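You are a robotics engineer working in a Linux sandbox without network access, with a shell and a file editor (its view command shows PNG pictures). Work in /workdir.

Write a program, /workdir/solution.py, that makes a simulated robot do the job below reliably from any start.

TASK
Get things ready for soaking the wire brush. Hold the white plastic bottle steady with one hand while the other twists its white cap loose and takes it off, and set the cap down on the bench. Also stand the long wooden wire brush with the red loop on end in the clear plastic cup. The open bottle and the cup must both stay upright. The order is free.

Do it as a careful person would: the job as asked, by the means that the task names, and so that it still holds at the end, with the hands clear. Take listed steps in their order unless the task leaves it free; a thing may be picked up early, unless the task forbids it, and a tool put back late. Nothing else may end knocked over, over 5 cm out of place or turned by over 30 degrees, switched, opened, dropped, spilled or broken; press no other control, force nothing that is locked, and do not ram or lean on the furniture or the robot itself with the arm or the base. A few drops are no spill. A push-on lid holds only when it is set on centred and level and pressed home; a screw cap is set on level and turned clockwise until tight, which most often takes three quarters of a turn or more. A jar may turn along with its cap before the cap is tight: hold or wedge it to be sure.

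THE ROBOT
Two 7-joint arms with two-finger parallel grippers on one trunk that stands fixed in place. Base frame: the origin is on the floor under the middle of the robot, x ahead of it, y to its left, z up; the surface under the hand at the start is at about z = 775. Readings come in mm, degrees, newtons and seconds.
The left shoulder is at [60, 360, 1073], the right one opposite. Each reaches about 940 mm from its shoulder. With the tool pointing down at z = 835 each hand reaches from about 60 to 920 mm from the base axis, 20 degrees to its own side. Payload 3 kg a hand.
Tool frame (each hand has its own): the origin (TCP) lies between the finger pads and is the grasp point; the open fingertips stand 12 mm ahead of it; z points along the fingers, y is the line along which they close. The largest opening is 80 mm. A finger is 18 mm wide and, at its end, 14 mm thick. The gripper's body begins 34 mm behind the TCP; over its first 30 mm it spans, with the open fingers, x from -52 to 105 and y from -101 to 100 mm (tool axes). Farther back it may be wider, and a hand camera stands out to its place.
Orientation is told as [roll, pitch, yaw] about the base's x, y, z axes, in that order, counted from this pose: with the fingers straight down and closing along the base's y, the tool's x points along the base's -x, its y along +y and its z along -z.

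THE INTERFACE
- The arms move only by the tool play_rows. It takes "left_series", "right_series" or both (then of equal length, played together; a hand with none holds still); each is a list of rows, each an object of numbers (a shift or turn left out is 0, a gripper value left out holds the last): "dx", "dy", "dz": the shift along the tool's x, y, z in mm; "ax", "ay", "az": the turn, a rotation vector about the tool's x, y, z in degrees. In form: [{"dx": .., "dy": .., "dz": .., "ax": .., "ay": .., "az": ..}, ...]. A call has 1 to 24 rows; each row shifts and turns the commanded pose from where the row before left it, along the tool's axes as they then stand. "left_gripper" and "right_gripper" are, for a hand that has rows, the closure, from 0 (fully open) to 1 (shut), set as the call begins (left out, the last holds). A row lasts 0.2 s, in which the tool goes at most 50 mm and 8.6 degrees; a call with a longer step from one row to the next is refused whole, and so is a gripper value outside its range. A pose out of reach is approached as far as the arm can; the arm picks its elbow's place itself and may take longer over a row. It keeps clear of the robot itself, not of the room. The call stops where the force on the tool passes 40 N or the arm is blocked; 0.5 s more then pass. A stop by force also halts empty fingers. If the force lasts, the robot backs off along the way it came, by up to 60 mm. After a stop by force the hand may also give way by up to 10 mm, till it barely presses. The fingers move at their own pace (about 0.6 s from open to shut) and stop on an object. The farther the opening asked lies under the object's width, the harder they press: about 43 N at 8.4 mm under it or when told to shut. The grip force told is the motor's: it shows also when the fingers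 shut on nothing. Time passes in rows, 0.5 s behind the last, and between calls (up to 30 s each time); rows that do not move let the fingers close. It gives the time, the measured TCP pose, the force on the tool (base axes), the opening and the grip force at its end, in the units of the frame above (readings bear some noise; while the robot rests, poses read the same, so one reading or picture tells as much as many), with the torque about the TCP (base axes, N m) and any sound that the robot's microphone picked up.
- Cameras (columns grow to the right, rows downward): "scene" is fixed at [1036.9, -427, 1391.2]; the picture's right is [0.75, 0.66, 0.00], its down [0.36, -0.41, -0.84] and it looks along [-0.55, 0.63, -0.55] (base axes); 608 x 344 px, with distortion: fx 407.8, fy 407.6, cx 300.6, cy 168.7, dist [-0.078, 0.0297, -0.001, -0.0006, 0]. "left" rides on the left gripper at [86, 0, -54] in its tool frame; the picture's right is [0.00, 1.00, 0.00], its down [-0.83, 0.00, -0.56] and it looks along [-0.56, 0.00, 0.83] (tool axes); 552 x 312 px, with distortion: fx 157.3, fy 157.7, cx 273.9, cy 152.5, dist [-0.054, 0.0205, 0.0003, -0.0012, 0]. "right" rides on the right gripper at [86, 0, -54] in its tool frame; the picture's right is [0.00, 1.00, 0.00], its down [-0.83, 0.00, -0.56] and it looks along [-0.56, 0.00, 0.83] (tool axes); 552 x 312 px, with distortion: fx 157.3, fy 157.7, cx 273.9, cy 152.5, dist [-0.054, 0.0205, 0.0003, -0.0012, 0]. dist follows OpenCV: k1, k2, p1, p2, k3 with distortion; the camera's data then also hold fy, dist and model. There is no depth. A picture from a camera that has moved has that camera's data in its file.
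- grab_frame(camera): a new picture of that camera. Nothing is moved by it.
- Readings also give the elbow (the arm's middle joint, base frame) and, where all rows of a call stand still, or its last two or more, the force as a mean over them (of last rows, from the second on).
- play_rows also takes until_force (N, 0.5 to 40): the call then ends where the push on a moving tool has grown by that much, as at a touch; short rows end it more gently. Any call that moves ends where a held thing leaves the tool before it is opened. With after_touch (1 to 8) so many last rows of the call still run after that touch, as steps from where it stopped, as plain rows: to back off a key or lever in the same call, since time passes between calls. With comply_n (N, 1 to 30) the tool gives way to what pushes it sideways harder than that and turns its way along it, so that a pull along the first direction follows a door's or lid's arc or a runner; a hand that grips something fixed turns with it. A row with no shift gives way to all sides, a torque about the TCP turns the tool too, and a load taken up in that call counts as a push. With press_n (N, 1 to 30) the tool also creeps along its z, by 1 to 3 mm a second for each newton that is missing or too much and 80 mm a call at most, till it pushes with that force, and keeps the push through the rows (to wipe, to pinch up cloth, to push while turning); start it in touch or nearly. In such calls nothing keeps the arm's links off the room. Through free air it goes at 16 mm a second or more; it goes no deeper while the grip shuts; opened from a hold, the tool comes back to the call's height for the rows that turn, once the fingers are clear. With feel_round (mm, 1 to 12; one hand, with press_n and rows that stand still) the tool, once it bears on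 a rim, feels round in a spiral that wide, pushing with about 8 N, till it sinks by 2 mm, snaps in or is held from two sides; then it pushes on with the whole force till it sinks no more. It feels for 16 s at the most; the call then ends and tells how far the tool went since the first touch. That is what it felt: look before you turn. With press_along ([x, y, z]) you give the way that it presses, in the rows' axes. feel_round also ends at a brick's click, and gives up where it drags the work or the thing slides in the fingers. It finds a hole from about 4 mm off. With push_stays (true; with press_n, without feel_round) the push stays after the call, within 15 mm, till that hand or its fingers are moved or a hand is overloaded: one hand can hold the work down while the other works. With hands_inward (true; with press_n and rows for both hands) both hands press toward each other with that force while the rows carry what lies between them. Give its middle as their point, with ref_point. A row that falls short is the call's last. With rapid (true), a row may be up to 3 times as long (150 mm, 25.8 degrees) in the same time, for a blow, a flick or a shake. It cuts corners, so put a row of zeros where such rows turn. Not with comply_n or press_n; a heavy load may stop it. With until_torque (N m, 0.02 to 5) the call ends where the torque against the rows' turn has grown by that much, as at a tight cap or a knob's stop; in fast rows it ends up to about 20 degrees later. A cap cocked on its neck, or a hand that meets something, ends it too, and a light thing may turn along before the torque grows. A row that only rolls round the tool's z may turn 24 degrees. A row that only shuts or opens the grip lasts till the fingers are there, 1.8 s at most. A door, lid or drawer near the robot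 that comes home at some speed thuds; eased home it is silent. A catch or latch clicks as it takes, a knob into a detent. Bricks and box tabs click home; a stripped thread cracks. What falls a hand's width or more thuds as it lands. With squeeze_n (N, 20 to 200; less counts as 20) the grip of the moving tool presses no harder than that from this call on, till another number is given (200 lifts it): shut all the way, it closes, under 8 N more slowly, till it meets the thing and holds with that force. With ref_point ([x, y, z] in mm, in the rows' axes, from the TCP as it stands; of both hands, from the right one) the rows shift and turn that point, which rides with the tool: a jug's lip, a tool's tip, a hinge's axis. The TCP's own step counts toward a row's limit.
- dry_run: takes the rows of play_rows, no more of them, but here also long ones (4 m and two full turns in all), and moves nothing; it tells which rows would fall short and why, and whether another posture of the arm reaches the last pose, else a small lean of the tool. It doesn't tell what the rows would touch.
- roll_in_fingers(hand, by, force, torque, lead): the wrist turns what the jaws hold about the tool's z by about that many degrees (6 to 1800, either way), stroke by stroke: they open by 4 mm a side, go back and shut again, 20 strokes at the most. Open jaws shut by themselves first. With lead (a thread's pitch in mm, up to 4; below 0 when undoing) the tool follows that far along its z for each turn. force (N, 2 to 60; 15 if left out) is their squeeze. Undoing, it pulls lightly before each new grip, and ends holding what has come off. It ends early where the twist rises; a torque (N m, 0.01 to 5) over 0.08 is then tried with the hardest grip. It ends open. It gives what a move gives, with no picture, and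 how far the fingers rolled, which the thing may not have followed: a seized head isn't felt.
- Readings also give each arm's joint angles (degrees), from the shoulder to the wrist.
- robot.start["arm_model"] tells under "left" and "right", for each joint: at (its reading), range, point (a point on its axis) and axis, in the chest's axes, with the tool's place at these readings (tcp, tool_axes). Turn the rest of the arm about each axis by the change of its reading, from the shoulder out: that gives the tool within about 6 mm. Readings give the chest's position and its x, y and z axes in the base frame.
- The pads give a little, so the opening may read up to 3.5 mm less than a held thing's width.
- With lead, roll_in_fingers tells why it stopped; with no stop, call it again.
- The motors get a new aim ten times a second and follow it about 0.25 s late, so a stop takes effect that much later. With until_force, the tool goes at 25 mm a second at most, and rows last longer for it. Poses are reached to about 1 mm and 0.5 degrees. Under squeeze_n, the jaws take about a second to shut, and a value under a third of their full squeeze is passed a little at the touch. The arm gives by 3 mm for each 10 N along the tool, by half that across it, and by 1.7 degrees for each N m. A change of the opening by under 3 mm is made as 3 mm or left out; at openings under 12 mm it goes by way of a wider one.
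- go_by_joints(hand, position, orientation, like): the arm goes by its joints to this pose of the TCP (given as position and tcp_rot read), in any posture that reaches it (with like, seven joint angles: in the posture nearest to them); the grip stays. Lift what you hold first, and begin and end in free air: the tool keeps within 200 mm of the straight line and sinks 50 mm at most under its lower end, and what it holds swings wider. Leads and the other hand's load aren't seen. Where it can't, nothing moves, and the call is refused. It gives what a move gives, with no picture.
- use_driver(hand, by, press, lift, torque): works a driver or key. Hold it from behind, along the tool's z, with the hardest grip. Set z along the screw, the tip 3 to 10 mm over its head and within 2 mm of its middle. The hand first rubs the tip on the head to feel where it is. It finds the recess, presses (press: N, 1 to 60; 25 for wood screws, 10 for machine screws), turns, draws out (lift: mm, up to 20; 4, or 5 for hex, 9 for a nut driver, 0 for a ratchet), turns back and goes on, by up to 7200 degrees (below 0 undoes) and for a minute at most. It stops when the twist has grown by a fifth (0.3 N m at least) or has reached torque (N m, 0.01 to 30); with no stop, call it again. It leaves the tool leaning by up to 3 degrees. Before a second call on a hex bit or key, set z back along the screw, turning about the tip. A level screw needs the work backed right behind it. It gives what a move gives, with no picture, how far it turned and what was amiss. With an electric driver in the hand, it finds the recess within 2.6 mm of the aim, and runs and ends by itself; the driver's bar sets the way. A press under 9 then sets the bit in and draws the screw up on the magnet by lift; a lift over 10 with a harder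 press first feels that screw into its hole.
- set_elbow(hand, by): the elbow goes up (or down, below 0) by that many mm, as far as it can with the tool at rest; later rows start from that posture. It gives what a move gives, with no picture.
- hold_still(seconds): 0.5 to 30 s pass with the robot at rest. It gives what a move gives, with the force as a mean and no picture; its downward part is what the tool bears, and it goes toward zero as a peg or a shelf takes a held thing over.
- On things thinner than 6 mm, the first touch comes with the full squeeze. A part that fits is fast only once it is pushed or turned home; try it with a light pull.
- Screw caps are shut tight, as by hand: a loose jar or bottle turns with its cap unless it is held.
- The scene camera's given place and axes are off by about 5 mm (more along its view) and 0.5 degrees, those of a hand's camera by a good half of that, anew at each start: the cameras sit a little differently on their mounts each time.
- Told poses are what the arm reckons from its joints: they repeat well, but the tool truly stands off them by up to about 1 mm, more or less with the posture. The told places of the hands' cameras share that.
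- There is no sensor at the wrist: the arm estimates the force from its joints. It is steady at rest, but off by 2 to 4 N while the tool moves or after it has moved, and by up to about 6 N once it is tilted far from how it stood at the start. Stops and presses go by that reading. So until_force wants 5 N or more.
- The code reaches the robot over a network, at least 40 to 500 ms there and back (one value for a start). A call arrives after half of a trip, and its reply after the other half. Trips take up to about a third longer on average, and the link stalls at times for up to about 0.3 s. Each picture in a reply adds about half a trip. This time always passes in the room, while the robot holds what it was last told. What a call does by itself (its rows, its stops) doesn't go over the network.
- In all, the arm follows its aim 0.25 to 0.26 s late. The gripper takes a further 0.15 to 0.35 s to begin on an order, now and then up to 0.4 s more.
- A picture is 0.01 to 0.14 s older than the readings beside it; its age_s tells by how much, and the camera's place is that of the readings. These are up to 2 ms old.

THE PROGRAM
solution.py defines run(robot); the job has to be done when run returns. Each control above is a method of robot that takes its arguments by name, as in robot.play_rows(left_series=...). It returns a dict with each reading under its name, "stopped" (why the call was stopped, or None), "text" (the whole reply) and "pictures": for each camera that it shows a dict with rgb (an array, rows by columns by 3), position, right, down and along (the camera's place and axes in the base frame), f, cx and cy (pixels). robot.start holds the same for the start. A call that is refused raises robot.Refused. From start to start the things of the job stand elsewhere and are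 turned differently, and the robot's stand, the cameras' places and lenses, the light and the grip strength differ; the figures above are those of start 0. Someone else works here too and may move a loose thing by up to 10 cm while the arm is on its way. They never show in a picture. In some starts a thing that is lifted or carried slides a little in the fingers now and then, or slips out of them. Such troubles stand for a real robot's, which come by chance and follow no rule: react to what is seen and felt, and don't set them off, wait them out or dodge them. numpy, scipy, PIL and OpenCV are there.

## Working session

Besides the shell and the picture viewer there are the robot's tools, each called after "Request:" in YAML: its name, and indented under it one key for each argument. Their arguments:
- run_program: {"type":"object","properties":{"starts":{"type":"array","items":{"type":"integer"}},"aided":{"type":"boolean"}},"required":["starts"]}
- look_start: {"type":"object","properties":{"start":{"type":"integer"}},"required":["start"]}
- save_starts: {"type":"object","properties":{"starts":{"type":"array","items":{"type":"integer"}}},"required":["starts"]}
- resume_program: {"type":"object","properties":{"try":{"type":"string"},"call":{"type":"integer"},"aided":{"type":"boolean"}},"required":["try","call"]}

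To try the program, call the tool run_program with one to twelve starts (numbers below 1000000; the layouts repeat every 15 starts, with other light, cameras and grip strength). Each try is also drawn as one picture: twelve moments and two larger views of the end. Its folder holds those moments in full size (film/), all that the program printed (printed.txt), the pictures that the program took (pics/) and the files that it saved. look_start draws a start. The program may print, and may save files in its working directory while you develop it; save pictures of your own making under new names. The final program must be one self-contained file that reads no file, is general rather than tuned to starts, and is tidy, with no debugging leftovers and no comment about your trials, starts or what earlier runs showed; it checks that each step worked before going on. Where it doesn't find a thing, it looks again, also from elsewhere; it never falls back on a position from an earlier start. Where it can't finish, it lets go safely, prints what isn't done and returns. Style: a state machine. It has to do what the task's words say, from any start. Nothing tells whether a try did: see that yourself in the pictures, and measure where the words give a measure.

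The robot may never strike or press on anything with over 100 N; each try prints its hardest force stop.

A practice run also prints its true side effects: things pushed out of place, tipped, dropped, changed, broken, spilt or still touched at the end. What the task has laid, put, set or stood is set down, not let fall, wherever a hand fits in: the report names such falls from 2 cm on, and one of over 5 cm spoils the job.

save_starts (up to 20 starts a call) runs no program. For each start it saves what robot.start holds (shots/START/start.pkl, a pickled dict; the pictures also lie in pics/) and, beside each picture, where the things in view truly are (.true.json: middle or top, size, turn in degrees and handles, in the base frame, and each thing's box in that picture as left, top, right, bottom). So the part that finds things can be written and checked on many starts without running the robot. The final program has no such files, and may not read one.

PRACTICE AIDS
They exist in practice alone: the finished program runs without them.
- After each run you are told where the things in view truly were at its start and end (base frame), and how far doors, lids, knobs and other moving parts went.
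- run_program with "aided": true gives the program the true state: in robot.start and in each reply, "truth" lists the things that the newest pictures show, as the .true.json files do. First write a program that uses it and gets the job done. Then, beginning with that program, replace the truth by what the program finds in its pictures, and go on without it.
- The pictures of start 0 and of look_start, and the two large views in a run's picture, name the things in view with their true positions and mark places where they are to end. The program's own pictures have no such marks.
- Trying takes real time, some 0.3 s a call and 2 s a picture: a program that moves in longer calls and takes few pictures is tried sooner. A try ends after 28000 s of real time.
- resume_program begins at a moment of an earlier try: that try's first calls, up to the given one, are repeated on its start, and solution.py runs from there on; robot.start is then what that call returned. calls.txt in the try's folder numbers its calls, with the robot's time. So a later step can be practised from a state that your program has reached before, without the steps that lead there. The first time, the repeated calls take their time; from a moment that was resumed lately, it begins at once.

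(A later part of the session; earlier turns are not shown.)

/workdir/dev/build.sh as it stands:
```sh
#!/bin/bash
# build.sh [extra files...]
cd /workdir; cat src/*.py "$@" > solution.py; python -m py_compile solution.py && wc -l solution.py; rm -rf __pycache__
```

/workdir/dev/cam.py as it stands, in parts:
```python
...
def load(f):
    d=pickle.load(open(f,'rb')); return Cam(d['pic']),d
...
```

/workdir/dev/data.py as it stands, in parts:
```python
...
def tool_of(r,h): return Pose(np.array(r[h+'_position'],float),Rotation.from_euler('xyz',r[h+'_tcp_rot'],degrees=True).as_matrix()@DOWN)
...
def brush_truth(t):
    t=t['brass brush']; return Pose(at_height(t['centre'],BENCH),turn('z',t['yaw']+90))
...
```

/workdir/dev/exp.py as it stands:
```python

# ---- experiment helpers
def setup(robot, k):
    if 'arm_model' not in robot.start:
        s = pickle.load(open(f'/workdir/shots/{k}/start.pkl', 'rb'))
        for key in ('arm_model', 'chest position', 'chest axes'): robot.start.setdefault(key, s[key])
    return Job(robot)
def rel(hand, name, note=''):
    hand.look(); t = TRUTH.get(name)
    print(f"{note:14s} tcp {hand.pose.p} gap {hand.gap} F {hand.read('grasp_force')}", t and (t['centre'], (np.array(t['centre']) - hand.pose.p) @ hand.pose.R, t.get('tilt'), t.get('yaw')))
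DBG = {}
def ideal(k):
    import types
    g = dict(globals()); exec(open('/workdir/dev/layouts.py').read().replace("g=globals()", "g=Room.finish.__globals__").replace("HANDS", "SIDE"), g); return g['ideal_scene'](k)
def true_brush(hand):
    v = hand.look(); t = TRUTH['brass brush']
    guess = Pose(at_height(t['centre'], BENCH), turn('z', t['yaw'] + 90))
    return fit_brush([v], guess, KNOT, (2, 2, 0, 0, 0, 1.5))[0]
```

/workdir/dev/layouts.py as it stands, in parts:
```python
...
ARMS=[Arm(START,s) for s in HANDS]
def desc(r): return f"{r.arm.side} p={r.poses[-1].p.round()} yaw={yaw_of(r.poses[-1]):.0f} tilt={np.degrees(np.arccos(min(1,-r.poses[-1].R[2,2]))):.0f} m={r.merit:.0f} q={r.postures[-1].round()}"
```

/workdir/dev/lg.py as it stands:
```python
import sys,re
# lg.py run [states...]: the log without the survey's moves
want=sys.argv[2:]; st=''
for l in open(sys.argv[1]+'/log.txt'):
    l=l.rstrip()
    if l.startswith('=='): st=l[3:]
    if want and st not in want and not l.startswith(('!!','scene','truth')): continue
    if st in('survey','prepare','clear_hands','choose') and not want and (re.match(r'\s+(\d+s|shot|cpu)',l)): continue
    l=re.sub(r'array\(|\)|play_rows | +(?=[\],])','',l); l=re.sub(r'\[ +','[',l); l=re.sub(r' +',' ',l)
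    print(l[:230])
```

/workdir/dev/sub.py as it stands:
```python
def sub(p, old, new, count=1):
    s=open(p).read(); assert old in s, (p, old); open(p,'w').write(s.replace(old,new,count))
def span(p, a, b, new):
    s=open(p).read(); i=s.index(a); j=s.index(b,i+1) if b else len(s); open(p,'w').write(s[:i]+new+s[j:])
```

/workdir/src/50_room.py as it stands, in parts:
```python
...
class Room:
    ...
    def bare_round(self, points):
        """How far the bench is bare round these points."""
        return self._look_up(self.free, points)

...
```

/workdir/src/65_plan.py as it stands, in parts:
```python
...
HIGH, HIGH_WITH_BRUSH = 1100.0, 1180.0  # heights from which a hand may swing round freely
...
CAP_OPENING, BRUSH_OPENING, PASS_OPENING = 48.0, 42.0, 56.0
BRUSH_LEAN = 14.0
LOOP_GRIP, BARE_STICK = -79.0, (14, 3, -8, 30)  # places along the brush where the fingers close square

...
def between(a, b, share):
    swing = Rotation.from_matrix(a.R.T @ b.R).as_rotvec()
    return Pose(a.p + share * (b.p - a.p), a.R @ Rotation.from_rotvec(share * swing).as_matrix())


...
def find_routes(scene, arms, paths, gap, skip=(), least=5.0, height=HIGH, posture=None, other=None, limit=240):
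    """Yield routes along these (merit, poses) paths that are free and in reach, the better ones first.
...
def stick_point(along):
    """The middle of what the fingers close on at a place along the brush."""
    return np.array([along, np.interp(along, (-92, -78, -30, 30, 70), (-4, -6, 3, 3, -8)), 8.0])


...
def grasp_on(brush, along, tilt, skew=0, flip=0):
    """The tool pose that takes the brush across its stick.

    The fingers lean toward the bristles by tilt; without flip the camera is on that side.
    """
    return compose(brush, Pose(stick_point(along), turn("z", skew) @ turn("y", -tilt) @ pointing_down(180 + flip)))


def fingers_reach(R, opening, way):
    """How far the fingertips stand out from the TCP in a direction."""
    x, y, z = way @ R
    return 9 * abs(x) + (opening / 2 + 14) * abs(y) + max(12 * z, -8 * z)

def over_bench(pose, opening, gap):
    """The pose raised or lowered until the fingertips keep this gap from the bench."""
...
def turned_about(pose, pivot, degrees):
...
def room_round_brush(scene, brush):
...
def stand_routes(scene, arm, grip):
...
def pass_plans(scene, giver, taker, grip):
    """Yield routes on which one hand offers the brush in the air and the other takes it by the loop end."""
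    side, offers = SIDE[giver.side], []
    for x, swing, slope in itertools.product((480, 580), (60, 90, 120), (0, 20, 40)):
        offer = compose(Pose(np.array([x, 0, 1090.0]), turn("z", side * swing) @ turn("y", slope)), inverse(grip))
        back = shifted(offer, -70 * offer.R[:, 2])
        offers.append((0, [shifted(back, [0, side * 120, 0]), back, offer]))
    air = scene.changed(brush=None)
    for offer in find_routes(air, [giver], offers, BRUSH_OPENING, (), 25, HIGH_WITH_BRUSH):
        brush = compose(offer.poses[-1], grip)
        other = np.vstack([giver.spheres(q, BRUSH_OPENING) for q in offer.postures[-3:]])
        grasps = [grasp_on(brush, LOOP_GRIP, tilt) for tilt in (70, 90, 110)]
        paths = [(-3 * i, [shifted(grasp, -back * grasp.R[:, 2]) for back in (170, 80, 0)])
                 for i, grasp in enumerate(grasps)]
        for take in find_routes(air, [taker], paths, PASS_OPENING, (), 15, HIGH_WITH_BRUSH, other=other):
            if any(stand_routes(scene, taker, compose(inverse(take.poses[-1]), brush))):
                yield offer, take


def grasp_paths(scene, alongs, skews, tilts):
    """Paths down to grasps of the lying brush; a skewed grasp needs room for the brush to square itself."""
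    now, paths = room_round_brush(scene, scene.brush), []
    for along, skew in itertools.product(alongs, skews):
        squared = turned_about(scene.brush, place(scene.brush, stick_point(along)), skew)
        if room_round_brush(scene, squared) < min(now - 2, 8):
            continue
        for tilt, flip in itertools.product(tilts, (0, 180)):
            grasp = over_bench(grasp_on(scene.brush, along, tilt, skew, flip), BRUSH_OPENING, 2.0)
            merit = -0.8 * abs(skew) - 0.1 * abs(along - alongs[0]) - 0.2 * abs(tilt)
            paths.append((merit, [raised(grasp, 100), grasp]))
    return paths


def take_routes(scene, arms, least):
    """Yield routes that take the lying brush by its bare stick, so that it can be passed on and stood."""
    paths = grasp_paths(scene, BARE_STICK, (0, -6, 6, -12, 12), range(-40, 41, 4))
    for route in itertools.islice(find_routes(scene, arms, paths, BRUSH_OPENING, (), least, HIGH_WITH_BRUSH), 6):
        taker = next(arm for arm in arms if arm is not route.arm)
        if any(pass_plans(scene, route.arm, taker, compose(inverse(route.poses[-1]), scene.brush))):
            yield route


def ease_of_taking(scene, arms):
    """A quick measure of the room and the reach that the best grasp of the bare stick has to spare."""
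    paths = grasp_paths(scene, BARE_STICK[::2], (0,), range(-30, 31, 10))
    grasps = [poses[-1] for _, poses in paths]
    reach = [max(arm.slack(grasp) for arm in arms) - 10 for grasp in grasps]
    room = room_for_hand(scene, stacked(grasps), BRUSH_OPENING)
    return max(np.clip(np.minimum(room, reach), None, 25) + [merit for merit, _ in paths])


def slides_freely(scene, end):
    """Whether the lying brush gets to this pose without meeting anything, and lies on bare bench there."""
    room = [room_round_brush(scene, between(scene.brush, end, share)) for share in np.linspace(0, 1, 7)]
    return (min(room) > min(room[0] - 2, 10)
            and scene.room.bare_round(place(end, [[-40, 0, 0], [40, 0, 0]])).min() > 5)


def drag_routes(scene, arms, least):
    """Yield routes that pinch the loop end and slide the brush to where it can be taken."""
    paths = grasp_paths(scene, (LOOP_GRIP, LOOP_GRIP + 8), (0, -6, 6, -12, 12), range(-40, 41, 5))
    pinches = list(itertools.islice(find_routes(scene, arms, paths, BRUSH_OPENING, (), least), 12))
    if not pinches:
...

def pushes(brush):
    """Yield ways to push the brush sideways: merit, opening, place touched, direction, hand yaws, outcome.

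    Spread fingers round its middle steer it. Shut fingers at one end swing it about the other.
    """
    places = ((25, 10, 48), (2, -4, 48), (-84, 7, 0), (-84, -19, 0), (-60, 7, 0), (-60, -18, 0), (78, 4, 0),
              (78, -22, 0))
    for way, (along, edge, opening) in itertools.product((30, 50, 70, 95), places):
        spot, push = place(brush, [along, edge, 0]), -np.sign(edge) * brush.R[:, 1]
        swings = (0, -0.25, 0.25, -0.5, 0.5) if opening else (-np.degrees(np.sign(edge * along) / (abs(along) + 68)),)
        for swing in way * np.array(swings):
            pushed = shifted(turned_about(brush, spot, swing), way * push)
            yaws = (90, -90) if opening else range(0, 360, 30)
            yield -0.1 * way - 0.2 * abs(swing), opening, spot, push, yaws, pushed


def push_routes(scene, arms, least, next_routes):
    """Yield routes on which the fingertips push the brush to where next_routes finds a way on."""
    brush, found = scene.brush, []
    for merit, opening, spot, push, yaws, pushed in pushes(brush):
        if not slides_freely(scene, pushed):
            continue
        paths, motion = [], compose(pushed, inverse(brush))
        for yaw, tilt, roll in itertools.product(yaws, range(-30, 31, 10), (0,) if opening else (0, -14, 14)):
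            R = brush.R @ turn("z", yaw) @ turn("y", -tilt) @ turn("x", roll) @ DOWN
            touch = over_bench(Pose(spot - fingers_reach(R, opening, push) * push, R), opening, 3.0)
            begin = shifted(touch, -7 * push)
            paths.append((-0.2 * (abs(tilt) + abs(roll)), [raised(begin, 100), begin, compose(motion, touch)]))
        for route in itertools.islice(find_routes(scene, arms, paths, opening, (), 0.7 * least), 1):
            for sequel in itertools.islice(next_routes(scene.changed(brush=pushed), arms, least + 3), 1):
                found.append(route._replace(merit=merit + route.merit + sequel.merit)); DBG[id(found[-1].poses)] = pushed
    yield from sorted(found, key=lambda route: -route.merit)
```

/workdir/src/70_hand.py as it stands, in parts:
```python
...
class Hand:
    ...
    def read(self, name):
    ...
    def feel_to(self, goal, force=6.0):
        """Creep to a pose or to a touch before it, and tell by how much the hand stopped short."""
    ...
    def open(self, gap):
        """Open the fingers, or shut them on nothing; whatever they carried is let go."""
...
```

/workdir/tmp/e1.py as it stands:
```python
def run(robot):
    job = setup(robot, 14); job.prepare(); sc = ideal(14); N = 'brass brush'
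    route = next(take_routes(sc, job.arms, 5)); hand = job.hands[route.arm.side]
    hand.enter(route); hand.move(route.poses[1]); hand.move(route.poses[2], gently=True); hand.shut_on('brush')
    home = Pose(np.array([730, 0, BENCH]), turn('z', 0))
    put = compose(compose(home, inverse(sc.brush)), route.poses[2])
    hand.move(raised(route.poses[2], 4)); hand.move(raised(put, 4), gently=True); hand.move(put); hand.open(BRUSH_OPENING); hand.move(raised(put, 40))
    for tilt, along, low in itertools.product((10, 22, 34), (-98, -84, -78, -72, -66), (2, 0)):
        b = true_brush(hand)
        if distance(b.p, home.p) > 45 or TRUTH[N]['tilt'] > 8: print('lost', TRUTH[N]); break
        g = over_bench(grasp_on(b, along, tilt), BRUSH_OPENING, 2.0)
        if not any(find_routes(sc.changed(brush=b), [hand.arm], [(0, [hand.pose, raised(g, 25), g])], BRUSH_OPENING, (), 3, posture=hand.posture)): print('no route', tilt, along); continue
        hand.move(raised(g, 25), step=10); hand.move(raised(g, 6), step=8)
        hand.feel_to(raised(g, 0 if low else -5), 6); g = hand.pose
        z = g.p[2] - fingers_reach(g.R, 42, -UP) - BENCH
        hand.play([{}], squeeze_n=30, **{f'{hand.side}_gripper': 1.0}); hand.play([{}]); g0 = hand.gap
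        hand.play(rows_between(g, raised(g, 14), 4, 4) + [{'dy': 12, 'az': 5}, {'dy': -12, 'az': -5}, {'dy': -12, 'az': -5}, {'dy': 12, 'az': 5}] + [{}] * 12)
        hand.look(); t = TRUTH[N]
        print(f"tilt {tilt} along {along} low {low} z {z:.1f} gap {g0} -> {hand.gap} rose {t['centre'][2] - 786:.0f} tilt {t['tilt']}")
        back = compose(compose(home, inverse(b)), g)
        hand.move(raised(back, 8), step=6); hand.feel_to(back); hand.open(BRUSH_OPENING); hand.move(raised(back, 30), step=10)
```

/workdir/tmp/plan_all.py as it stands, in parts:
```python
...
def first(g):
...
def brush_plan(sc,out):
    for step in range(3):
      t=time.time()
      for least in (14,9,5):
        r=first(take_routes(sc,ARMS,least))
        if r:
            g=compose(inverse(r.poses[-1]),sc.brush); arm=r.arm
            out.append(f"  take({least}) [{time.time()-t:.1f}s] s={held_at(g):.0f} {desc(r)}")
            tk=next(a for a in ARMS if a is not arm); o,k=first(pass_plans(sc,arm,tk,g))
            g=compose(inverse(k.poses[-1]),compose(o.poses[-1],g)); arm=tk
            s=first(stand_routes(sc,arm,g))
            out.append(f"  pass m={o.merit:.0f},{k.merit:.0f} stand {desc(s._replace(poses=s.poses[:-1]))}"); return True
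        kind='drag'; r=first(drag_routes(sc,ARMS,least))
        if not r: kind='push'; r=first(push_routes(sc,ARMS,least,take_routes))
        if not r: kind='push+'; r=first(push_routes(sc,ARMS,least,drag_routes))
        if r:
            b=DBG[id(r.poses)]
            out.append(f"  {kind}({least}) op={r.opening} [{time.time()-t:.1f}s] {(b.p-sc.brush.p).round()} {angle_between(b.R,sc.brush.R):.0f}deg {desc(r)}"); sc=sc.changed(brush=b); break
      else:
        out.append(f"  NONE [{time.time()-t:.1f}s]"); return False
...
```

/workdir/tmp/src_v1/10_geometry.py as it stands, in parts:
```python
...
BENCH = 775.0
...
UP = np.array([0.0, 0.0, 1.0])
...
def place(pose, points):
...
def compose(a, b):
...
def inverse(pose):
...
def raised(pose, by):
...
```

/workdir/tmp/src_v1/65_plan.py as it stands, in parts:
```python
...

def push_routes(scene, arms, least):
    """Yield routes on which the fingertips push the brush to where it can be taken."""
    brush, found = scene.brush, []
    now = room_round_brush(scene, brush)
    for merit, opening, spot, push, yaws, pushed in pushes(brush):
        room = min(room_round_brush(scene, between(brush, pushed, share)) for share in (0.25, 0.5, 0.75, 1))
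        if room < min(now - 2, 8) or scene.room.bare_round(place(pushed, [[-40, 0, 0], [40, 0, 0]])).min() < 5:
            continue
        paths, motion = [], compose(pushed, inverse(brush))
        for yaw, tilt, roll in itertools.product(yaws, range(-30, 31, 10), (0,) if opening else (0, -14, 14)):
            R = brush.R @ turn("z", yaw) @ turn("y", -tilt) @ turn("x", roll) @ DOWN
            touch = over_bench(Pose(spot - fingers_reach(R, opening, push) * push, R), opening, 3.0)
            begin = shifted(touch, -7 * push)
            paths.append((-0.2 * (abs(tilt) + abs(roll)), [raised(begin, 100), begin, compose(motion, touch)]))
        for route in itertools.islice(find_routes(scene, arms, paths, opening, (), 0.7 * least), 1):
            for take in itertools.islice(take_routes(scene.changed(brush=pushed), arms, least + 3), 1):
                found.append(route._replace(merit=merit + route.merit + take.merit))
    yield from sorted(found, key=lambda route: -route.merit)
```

Request:
run_program:
  starts: [14]
  aided: true

```text
start 14: the program ran to its end; ended at 326 s after 202 calls; force stops 0; side effects: none; picture: runs/020_start14/film.png
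truly, at the start (base frame, mm): isopropyl bottle middle [411.0, 81.0, 854.0], turned -62.0 degrees; brass brush middle [845.0, -1.0, 786.0], turned -71.0 degrees; rinse cup middle [470.0, -91.0, 830.0], turned -2.0 degrees; filament dryer lid middle [570.0, -290.0, 888.0], turned to -0.0 degrees (shut 0.0, open 100.0); filament dryer start button middle [718.0, -192.0, 819.0], slid to -0.0 (shut 0.0, open 4.0); filament dryer middle [585.0, -290.0, 808.0], turned 90.0 degrees; filament dryer heat dial middle [723.0, -325.0, 824.0], turned to 0.0 degrees (shut 0.0, open 120.0); red filament spool middle [673.0, 276.0, 808.0], turned -12.0 degrees; spent desiccant canister middle [790.0, -150.0, 801.0], turned 70.0 degrees; grey filament spool middle [472.0, 264.0, 808.0], turned -10.0 degrees; orange filament spool middle [683.0, 477.0, 808.0], turned -71.0 degrees; filament dryer power switch middle [730.0, -384.0, 822.0], turned to -0.0 degrees (shut 0.0, open 44.0); silver filament spool middle [480.0, 466.0, 808.0], turned -57.0 degrees; filament dryer plug middle [390.0, -190.0, 830.0], turned -6.0 degrees; spent desiccant canister middle [840.0, -150.0, 801.0], turned 70.0 degrees; isopropyl bottle cap middle [411.0, 81.0, 928.0], turned -62.0 degrees
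truly, at the end (base frame, mm): isopropyl bottle middle [411.0, 81.0, 854.0], turned -62.0 degrees; brass brush middle [730.0, 1.0, 786.0], turned -90.0 degrees; rinse cup middle [470.0, -91.0, 830.0], turned -2.0 degrees; flush cutters handle middle [776.0, 102.0, 780.0], turned to -0.0 degrees (shut 0.0, open 19.0); flush cutters handle middle [805.0, 83.0, 780.0], turned to -0.0 degrees (shut 0.0, open 19.0); spent desiccant canister middle [790.0, -150.0, 801.0], turned 70.0 degrees; filament dryer start button middle [718.0, -192.0, 819.0], slid to -0.0 (shut 0.0, open 4.0); flush cutters middle [789.0, 155.0, 780.0], turned 57.0 degrees; flush cutters middle [818.0, 136.0, 780.0], turned 57.0 degrees; spent desiccant canister middle [840.0, -150.0, 801.0], turned 70.0 degrees; red filament spool middle [673.0, 276.0, 808.0], turned -12.0 degrees; isopropyl bottle cap middle [411.0, 81.0, 928.0], turned -62.0 degrees; filament dryer middle [585.0, -290.0, 808.0], turned 90.0 degrees; filament dryer lid middle [570.0, -290.0, 888.0], turned to -0.0 degrees (shut 0.0, open 100.0); filament dryer heat dial middle [723.0, -325.0, 824.0], turned to 0.0 degrees (shut 0.0, open 120.0); grey filament spool middle [472.0, 264.0, 808.0], turned -10.0 degrees
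truly, parts that move: filament dryer lid turns from 0 (shut) to 100 (open) degrees: -0 at the start, -0 to -0 on the way, -0 at the end; filament dryer start button slides from 0 (shut) to 4 (open) mm: -0 at the start, -0 to -0 on the way, -0 at the end; filament dryer heat dial turns from 0 (shut) to 120 (open) degrees: 0 at the start, 0 to 0 on the way, 0 at the end; filament dryer power switch turns from 0 (shut) to 44 (open) degrees: -0 at the start, -0 to -0 on the way, -0 at the end; winder take up turntable turns from 0 (shut) to 360 (open) degrees: -0 at the start, -0 to -0 on the way, -0 at the end; flush cutters handle turns from 0 (shut) to 19 (open) degrees: -0 at the start, -0 to -0 on the way, -0 at the end; flush cutters handle turns from 0 (shut) to 19 (open) degrees: -0 at the start, -0 to -0 on the way, -0 at the end
tilt 10 along -98 low 2 z 2.1 gap 22.6 -> 22.6 rose 13 tilt 0
tilt 10 along -98 low 0 z 0.3 gap 22.6 -> 22.6 rose 13 tilt 1
tilt 10 along -84 low 2 z 2.2 gap 24.8 -> 24.8 rose 14 tilt 0
tilt 10 along -84 low 0 z 0.3 gap 24.8 -> 24.8 rose 11 tilt 0
tilt 10 along -78 low 2 z 1.9 gap 26.0 -> 26.0 rose 14 tilt 0
tilt 10 along -78 low 0 z 0.1 gap 26.0 -> 26.0 rose 14 tilt 0
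tilt 10 along -72 low 2 z 1.6 gap 26.4 -> 26.4 rose 14 tilt 1
tilt 10 along -72 low 0 z 0.3 gap 26.4 -> 26.4 rose 14 tilt 1
tilt 10 along -66 low 2 z 2.5 gap 26.4 -> 26.4 rose 13 tilt 0
tilt 10 along -66 low 0 z 0.3 gap 26.4 -> 26.4 rose 14 tilt 0
tilt 22 along -98 low 2 z 1.4 gap 11.5 -> 11.5 rose 14 tilt 1
tilt 22 along -98 low 0 z 0.2 gap 12.7 -> 12.1 rose 8 tilt 6
no route 22 -84
no route 22 -84
no route 22 -78
no route 22 -78
no route 22 -72
no route 22 -72
tilt 22 along -66 low 2 z 1.8 gap 26.4 -> 26.4 rose 14 tilt 2
tilt 22 along -66 low 0 z 0.2 gap 26.4 -> 26.4 rose 14 tilt 1
no route 34 -98
no route 34 -98
no route 34 -84
no route 34 -84
no route 34 -78
no route 34 -78
no route 34 -72
no route 34 -72
no route 34 -66
no route 34 -66
```

```bash
cd /workdir; cat > tmp/c4.py <<'E'
exec(open('/workdir/dev/data.py').read())
for run in ['runs/011_start9','runs/011_start1','runs/011_start2','runs/011_start4','runs/010_start5']:
    prev=None
    for f in sorted(glob.glob(run+'/shot_*.pkl')):
        d=pickle.load(open(f,'rb'))
        if d['state']!='take_brush': continue
        h=d['cam']; tool=tool_of(d['read'],h); gap=d['read'][h+'_finger_gap']
        if gap>60: continue
        b=brush_truth(d['truth']); rel=compose(inverse(b),tool)
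        if tool.p[2]<797 or gap<30:
            print(run[5:],f[-17:-4],'tcp in brush',rel.p,'z',rel.R[:,2].round(2)*100,'y',rel.R[:,1].round(2)*100,'low',round(tool.p[2]-fingers_reach(tool.R,42,-UP)-775,1),'gap',gap,d['read'][h+'_grasp_force'],'tilt',d['truth']['brass brush']['tilt'])
E
python tmp/c4.py; python dev/lg.py runs/011_start9 take_brush | grep "gap=[12]\|gap=0\|!!" | cut -c1-150
```

```text
011_start9 hot_074_right tcp in brush [-80.7  -3.6  15.9] z [ 40.  -1. -91.] y [  -2. -100.    0.] low 1.2 gap 42.0 0.1 tilt 0
011_start9 hot_075_right tcp in brush [-80.9  -2.2 116.6] z [ 40.  -2. -91.] y [  -4. -100.    0.] low 101.8 gap 23.6 34.1 tilt 9
011_start9 hot_097_right tcp in brush [-81.2  -3.7  16.4] z [ 34.  -1. -94.] y [  -1. -100.    0.] low 1.9 gap 42.0 0.1 tilt 0
011_start9 hot_098_right tcp in brush [-76.6  -7.3 116. ] z [ 34.   2. -94.] y [   4. -100.   -0.] low 101.5 gap 22.8 34.2 tilt 26
011_start1 shot_097_left tcp in brush [-78.   -4.1  15.5] z [ 34.  -1. -94.] y [  -0. -100.    1.] low 0.9 gap 42.0 0.0 tilt 0
011_start1 shot_099_left tcp in brush [-78.2  -0.2 116.9] z [ 34.  -1. -94.] y [  -4. -100.   -0.] low 102.5 gap 24.0 30.0 tilt 11
011_start2 hot_108_right tcp in brush [-68.6  -2.9  14.4] z [   7.   -0. -100.] y [  -0. -100.   -0.] low 1.8 gap 41.9 0.0 tilt 0
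011_start2 hot_109_right tcp in brush [-68.8  -3.5 113.3] z [   7.    0. -100.] y [   1. -100.    0.] low 100.7 gap 26.2 31.9 tilt 1
011_start4 shot_083_left tcp in brush [-73.1  -4.1  19.7] z [ 41.  -1. -91.] y [  -1. -100.    0.] low 5.0 gap 41.5 0.0 tilt 0
011_start4 shot_085_left tcp in brush [-73.4   2.7 116.7] z [ 41.  -0. -91.] y [  -2. -100.   -1.] low 101.8 gap 12.1 38.8 tilt 6
010_start5 shot_031_left tcp in brush [-76.4  -7.4 115.3] z [ 34.   2. -94.] y [   4. -100.   -0.] low 100.9 gap 23.2 34.0 tilt 22
 345s right [742.6 -50.1 792.7] F=[0.8 -1.1 4.7] gap=24.0
 346s right [742.6 -50.1 792.7] F=[0.7 -1.1 4.7] gap=24.0
 348s right [741. -51.1 889.8] F=[0.5 0.5 1.4] gap=23.6
 349s right [740.9 -51.1 891.6] F=[1.5 1. -0.1] gap=23.6
 360s right [739.9 -50.4 1130.4] F=[-0.4 2.2 -1.] gap=23.2
 362s right [739.5 -49.4 1180.1] F=[0.3 0.8 -0.9] gap=23.2
 363s right [740.1 -51.3 1180.5] F=[0.8 1. -0.4] gap=23.2
!! the right hand did not come round (stopped (right hand: the held thing left the tool; the commanded pose is now the measured one
 431s right [719.1 -22.4 793.5] F=[0.2 1.4 3.9] gap=23.2
 432s right [719.1 -22.5 793.5] F=[0.4 1.4 3.9] gap=23.2
 435s right [716.2 -24.2 889.2] F=[0.1 0.5 0.6] gap=22.8
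 436s right [716.7 -22.9 891.] F=[0. 0.4 -0.6] gap=22.8
 445s right [696.2 -33.7 1122.5] F=[0.7 0.8 -1.] gap=22.8
 447s right [690.9 -36.1 1180.3] F=[0.7 1.1 0.8] gap=22.8
!! the right hand was stopped in row 7 (right hand: the held thing left the tool; the commanded pose is now the measured one
```

```bash
cd /workdir; python - <<'E'
exec(open('dev/sub.py').read())
p='tmp/e1.py'
sub(p,"[730, 0, BENCH]","[800, 0, BENCH]")
sub(p,"itertools.product((10, 22, 34), (-98, -84, -78, -72, -66), (2, 0))","itertools.product((0, 14, 24, 32), (-76, -71, -66, -61, -56, -50), (1, 3.5))")
sub(p,"BRUSH_OPENING, 2.0)","BRUSH_OPENING, low)")
sub(p,"hand.feel_to(raised(g, 0 if low else -5), 6)","hand.feel_to(g, 6)")
sub(p,"+ [{}] * 12)","+ [{'dz': -12}, {'dz': 12}] * 3 + [{}] * 8)")
sub(p,"print('no route', tilt, along); continue","print('x', end=' '); continue")
sub(p,'''f"tilt {tilt} along {along} low {low} z''','''f"{tilt} {along} z''')
E
dev/build.sh dev/hook.py dev/exp.py tmp/e1.py
```

```text
1767 solution.py
```

Request:
run_program:
  starts: [14]
  aided: true

```text
start 14: the program ran to its end; ended at 842 s after 495 calls; force stops 0; side effects: none; picture: runs/021_start14/film.png
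truly, at the start (base frame, mm): isopropyl bottle middle [411.0, 81.0, 854.0], turned -62.0 degrees; brass brush middle [845.0, -1.0, 786.0], turned -71.0 degrees; rinse cup middle [470.0, -91.0, 830.0], turned -2.0 degrees; filament dryer lid middle [570.0, -290.0, 888.0], turned to -0.0 degrees (shut 0.0, open 100.0); filament dryer start button middle [718.0, -192.0, 819.0], slid to -0.0 (shut 0.0, open 4.0); filament dryer middle [585.0, -290.0, 808.0], turned 90.0 degrees; filament dryer heat dial middle [723.0, -325.0, 824.0], turned to 0.0 degrees (shut 0.0, open 120.0); red filament spool middle [673.0, 276.0, 808.0], turned -12.0 degrees; spent desiccant canister middle [790.0, -150.0, 801.0], turned 70.0 degrees; grey filament spool middle [472.0, 264.0, 808.0], turned -10.0 degrees; orange filament spool middle [683.0, 477.0, 808.0], turned -71.0 degrees; filament dryer power switch middle [730.0, -384.0, 822.0], turned to -0.0 degrees (shut 0.0, open 44.0); silver filament spool middle [480.0, 466.0, 808.0], turned -57.0 degrees; filament dryer plug middle [390.0, -190.0, 830.0], turned -6.0 degrees; spent desiccant canister middle [840.0, -150.0, 801.0], turned 70.0 degrees; isopropyl bottle cap middle [411.0, 81.0, 928.0], turned -62.0 degrees
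truly, at the end (base frame, mm): isopropyl bottle middle [411.0, 81.0, 854.0], turned -62.0 degrees; brass brush middle [798.0, -9.0, 786.0], turned -99.0 degrees; rinse cup middle [465.0, -106.0, 830.0], turned -4.0 degrees; flush cutters handle middle [805.0, 83.0, 780.0], turned to -0.0 degrees (shut 0.0, open 19.0); flush cutters handle middle [776.0, 102.0, 780.0], turned to -0.0 degrees (shut 0.0, open 19.0); spent desiccant canister middle [790.0, -150.0, 801.0], turned 70.0 degrees; flush cutters middle [818.0, 136.0, 780.0], turned 57.0 degrees; flush cutters middle [789.0, 155.0, 780.0], turned 57.0 degrees; spent desiccant canister middle [840.0, -150.0, 801.0], turned 70.0 degrees; filament dryer start button middle [718.0, -192.0, 819.0], slid to -0.0 (shut 0.0, open 4.0); red filament spool middle [673.0, 276.0, 808.0], turned -12.0 degrees; yellow filament spool middle [878.0, 274.0, 808.0], turned -39.0 degrees; filament dryer heat dial middle [723.0, -325.0, 824.0], turned to 0.0 degrees (shut 0.0, open 120.0); filament dryer middle [585.0, -290.0, 808.0], turned 90.0 degrees; filament dryer lid middle [570.0, -290.0, 888.0], turned to -0.0 degrees (shut 0.0, open 100.0); isopropyl bottle cap middle [411.0, 81.0, 928.0], turned -62.0 degrees
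truly, parts that move: filament dryer lid turns from 0 (shut) to 100 (open) degrees: -0 at the start, -0 to -0 on the way, -0 at the end; filament dryer start button slides from 0 (shut) to 4 (open) mm: -0 at the start, -0 to -0 on the way, -0 at the end; filament dryer heat dial turns from 0 (shut) to 120 (open) degrees: 0 at the start, 0 to 0 on the way, 0 at the end; filament dryer power switch turns from 0 (shut) to 44 (open) degrees: -0 at the start, -0 to -0 on the way, -0 at the end; winder take up turntable turns from 0 (shut) to 360 (open) degrees: -0 at the start, -0 to -0 on the way, -0 at the end; flush cutters handle turns from 0 (shut) to 19 (open) degrees: -0 at the start, -0 to -0 on the way, -0 at the end; flush cutters handle turns from 0 (shut) to 19 (open) degrees: -0 at the start, -0 to -0 on the way, -0 at the end
0 -76 z 1.7 gap 26.4 -> 26.4 rose 14 tilt 0
0 -76 z 3.7 gap 26.0 -> 26.0 rose 14 tilt 1
0 -71 z 1.0 gap 26.4 -> 26.4 rose 14 tilt 0
0 -71 z 2.7 gap 26.4 -> 26.4 rose 14 tilt 2
0 -66 z 1.0 gap 26.4 -> 26.4 rose 14 tilt 0
0 -66 z 2.9 gap 26.4 -> 26.4 rose 13 tilt 1
0 -61 z 0.9 gap 26.4 -> 26.4 rose 14 tilt 0
0 -61 z 2.8 gap 26.4 -> 26.4 rose 14 tilt 2
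0 -56 z 1.0 gap 22.3 -> 22.3 rose 14 tilt 0
0 -56 z 3.9 gap 22.9 -> 22.9 rose 13 tilt 1
0 -50 z 0.4 gap 19.5 -> 19.5 rose 14 tilt 1
0 -50 z 4.0 gap 19.8 -> 19.8 rose 14 tilt 1
14 -76 z 1.0 gap 26.0 -> 26.0 rose 14 tilt 1
14 -76 z 3.1 gap 13.9 -> 13.6 rose 14 tilt 14
14 -71 z 1.2 gap 26.4 -> 26.4 rose 14 tilt 1
14 -71 z 2.5 gap 26.4 -> 26.4 rose 14 tilt 2
14 -66 z 1.7 gap 26.4 -> 26.4 rose 14 tilt 1
14 -66 z 2.7 gap 26.4 -> 26.4 rose 15 tilt 1
14 -61 z 1.3 gap 26.4 -> 26.4 rose 14 tilt 1
14 -61 z 3.8 gap 24.2 -> 23.9 rose 13 tilt 4
14 -56 z 1.0 gap 22.6 -> 22.3 rose 14 tilt 2
14 -56 z 3.2 gap 22.3 -> 22.0 rose 14 tilt 3
14 -50 z 0.8 gap 19.5 -> 19.5 rose 14 tilt 3
14 -50 z 4.1 gap 19.2 -> 19.2 rose 14 tilt 1
24 -76 z 0.5 gap 26.0 -> 26.0 rose 15 tilt 0
24 -76 z 4.5 gap 24.2 -> 24.2 rose 14 tilt 7
24 -71 z 0.6 gap 26.4 -> 26.4 rose 14 tilt 1
24 -71 z 2.7 gap 26.4 -> 26.4 rose 15 tilt 1
24 -66 z 0.5 gap 26.4 -> 26.4 rose 15 tilt 1
24 -66 z 3.4 gap 26.4 -> 26.4 rose 14 tilt 1
24 -61 z 1.3 gap 23.9 -> 23.9 rose 14 tilt 4
24 -61 z 3.7 gap 23.6 -> 23.6 rose 14 tilt 5
24 -56 z 1.2 gap 22.3 -> 22.0 rose 14 tilt 4
24 -56 z 3.8 gap 21.4 -> 21.4 rose 14 tilt 5
24 -50 z 1.0 gap 19.8 -> 19.8 rose 14 tilt 3
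24 -50 z 3.7 gap 19.2 -> 19.2 rose 14 tilt 4
x x x 32 -71 z 2.9 gap 26.0 -> 26.0 rose 16 tilt 3
x x x x x x 32 -50 z 0.9 gap 19.5 -> 19.5 rose 14 tilt 5
32 -50 z 3.8 gap 19.2 -> 18.9 rose 13 tilt 3
```

```bash
cd /workdir; cp src/65_plan.py tmp/65_plan_drag.py; python - <<'E'
exec(open('dev/sub.py').read())
p='src/65_plan.py'
span(p,"def grasp_paths(","def pushes(",'''def take_routes(scene, arms, least):
    """Yield routes that take the lying brush: first by the loop end, else by the bare stick to pass it on."""
    now = room_round_brush(scene, scene.brush)
    for direct, alongs, skews, flips in ((True, (LOOP_GRIP,), (0, -4, 4, -8, 8), (0,)),
                                         (False, BARE_STICK, (0, -6, 6, -12, 12), (0, 180))):
        paths = []
        for along, skew in itertools.product(alongs, skews):
            squared = turned_about(scene.brush, place(scene.brush, stick_point(along)), skew)
            if room_round_brush(scene, squared) < min(now - 2, 8):
                continue
            for tilt, flip in itertools.product(range(-8, 31, 2) if direct else range(-40, 41, 4), flips):
                grasp = over_bench(grasp_on(scene.brush, along, tilt, skew, flip), BRUSH_OPENING, 1.2)
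                merit = -0.8 * abs(skew) - 0.1 * abs(along - alongs[0]) - 0.2 * abs(tilt - 20 * direct)
                paths.append((merit, [raised(grasp, 100), grasp]))
        routes = find_routes(scene, arms, paths, BRUSH_OPENING, (), least, HIGH_WITH_BRUSH)
        for route in itertools.islice(routes, 6):
            grip = compose(inverse(route.poses[-1]), scene.brush)
            taker = next(arm for arm in arms if arm is not route.arm)
            if any(stand_routes(scene, route.arm, grip) if direct else pass_plans(scene, route.arm, taker, grip)):
                yield route


def slides_freely(scene, end):
    """Whether the lying brush gets to this pose without meeting anything, and lies on bare bench there."""
    room = [room_round_brush(scene, between(scene.brush, end, share)) for share in np.linspace(0, 1, 5)]
    return min(room) > min(room[0] - 2, 8) and scene.room.bare_round(place(end, [[-40, 0, 0], [40, 0, 0]])).min() > 5


''')
sub(p,'''def push_routes(scene, arms, least, next_routes):
    """Yield routes on which the fingertips push the brush to where next_routes finds a way on."""''','''def push_routes(scene, arms, least):
    """Yield routes on which the fingertips push the brush to where it can be taken."""''')
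sub(p,"for sequel in itertools.islice(next_routes(","for take in itertools.islice(take_routes(")
sub(p,"sequel.merit","take.merit")
sub(p,"LOOP_GRIP, BARE_STICK = -79.0,","LOOP_GRIP, BARE_STICK = -68.5,")
sub(p,"grasp_on(brush, LOOP_GRIP, tilt) for tilt in (70, 90, 110)","grasp_on(brush, LOOP_GRIP - 5, tilt) for tilt in (70, 90, 110)")
sub(p,"(-92, -78, -30, 30, 70), (-4, -6, 3, 3, -8)","(-64, -30), (-4.5, 3)")
p='tmp/plan_all.py'
span(p,"        kind='drag'","        if r:\n            b=","        kind='push'; r=first(push_routes(sc,ARMS,least))\n")
sub(p,"            tk=next(","            s=first(stand_routes(sc,arm,g))\n            if s: out.append(f'  stand {desc(s._replace(poses=s.poses[:-1]))}'); return True\n            tk=next(")
E
export OMP_NUM_THREADS=1; timeout 570 python tmp/plan_all.py 0 1 2 3 4 5 6 7 > tmp/o1 2>&1 & timeout 570 python tmp/plan_all.py 8 9 10 11 12 13 14 > tmp/o2 2>&1; wait; cat tmp/o1 tmp/o2 | grep -v "hold\|home\|move" | sed 's/  */ /g; s/q=.*//'
```

```text
== 0 ((530, 115), (698, -48), (803, 104, 0), (0, 0))
 take(14) [1.1s] s=-8 left p=[800. 96. 788.] yaw=-90 tilt=0 m=24 
 pass m=48,35 stand right p=[663. -47. 952.] yaw=-180 tilt=14 m=48 
== 1 ((376, -45), (538, 32), (845, 7, -79), (-150, 0))
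 push(14) op=0 [8.8s] [-3. 26. 0.] 22deg left p=[778. 15. 793.] yaw=79 tilt=30 m=28 
 take(14) [0.8s] s=-68 left p=[774. 42. 790.] yaw=169 tilt=12 m=30 
 stand left p=[533. 74. 945.] yaw=-84 tilt=92 m=48 
== 2 ((557, -117), (618, 29), (847, -133, -88), (-50, -100))
 push(5) op=0 [10.2s] [ 1. 26. 0.] 22deg right p=[ 782. -115. 795.] yaw=74 tilt=24 m=33 
 take(14) [0.7s] s=-68 right p=[783. -87. 790.] yaw=160 tilt=10 m=34 
 stand right p=[605. 53. 949.] yaw=120 tilt=66 m=31 
== 3 ((638, 74), (705, -78), (883, -49, -102), (0, -50))
 take(9) [1.7s] s=-69 right p=[815. -39. 790.] yaw=172 tilt=12 m=14 
 stand right p=[733. -68. 949.] yaw=-34 tilt=69 m=17 
== 4 ((652, -35), (635, 102), (896, 56, -86), (-50, 0))
 take(5) [8.0s] s=-69 left p=[828. 47. 791.] yaw=180 tilt=20 m=13 
 stand left p=[617. 83. 949.] yaw=-133 tilt=56 m=47 
== 5 ((410, -97), (427, 80), (808, -57, -107), (-100, -50))
 take(14) [0.8s] s=-69 right p=[741. -41. 790.] yaw=163 tilt=16 m=35 
 stand right p=[466. 63. 945.] yaw=156 tilt=88 m=43 
== 6 ((541, -86), (713, 69), (531, 91, 79), (0, -50))
 push(14) op=48 [28.5s] [-11. -49. 0.] 12deg right p=[525. 56. 792.] yaw=67 tilt=20 m=65 
 take(14) [1.4s] s=30 left p=[492. 51. 788.] yaw=156 tilt=0 m=42 
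 pass m=48,45 stand right p=[684. 49. 952.] yaw=-144 tilt=14 m=48 
== 7 ((525, 48), (606, -88), (779, -55, -107), (-100, -50))
 take(14) [2.5s] s=-8 right p=[772. -50. 791.] yaw=163 tilt=20 m=23 
 pass m=48,29 stand left p=[ 576. -110. 952.] yaw=36 tilt=14 m=48 
== 8 ((520, -97), (652, -16), (823, -90, 76), (0, -100))
 take(14) [1.1s] s=14 right p=[809. -90. 790.] yaw=166 tilt=12 m=31 
 pass m=48,45 stand left p=[616. -24. 952.] yaw=12 tilt=14 m=48 
== 9 ((409, 81), (536, 73), (819, -82, -87), (-100, -50))
 push(9) op=0 [15.0s] [ 0. 22. 0.] 19deg left p=[730. -67. 795.] yaw=-101 tilt=24 m=36 
 take(14) [0.8s] s=-69 right p=[752. -46. 791.] yaw=164 tilt=22 m=32 
 stand right p=[528. 98. 949.] yaw=108 tilt=54 m=48 
== 10 ((603, -7), (837, -40), (753, 4, 0), (-50, -100))
 take(9) [2.6s] s=30 left p=[750. 34. 790.] yaw=90 tilt=12 m=17 
 pass m=48,45 stand right p=[801. -33. 952.] yaw=-12 tilt=34 m=48 
== 11 ((581, -125), (715, -54), (595, 54, 92), (0, -100))
 push(5) op=0 [37.6s] [ 2. -31. 0.] 27deg left p=[511. 18. 792.] yaw=-91 tilt=20 m=36 
 take(9) [12.3s] s=30 left p=[573. 5. 788.] yaw=41 tilt=0 m=18 
 pass m=48,40 stand right p=[749. -47. 952.] yaw=12 tilt=6 m=48 
== 12 ((523, 19), (642, 40), (846, -54, 80), (-50, -50))
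 take(9) [3.9s] s=30 right p=[816. -52. 791.] yaw=-10 tilt=24 m=17 
 pass m=48,40 stand left p=[660. 72. 952.] yaw=-120 tilt=34 m=48 
== 13 ((595, 76), (707, -27), (803, 54, 0), (0, -50))
 take(9) [1.6s] s=3 left p=[800. 57. 790.] yaw=90 tilt=16 m=10 
 pass m=48,45 stand right p=[673. -12. 952.] yaw=-24 tilt=14 m=48 
== 14 ((411, 81), (470, -91), (845, -1, -71), (-100, -50))
 push(14) op=0 [7.7s] [-2. 13. 0.] 11deg right p=[763. -29. 794.] yaw=100 tilt=17 m=57 
 take(14) [0.7s] s=-68 right p=[775. -2. 790.] yaw=-172 tilt=18 m=32 
 stand right p=[444. -96. 949.] yaw=-168 tilt=58 m=43 
```

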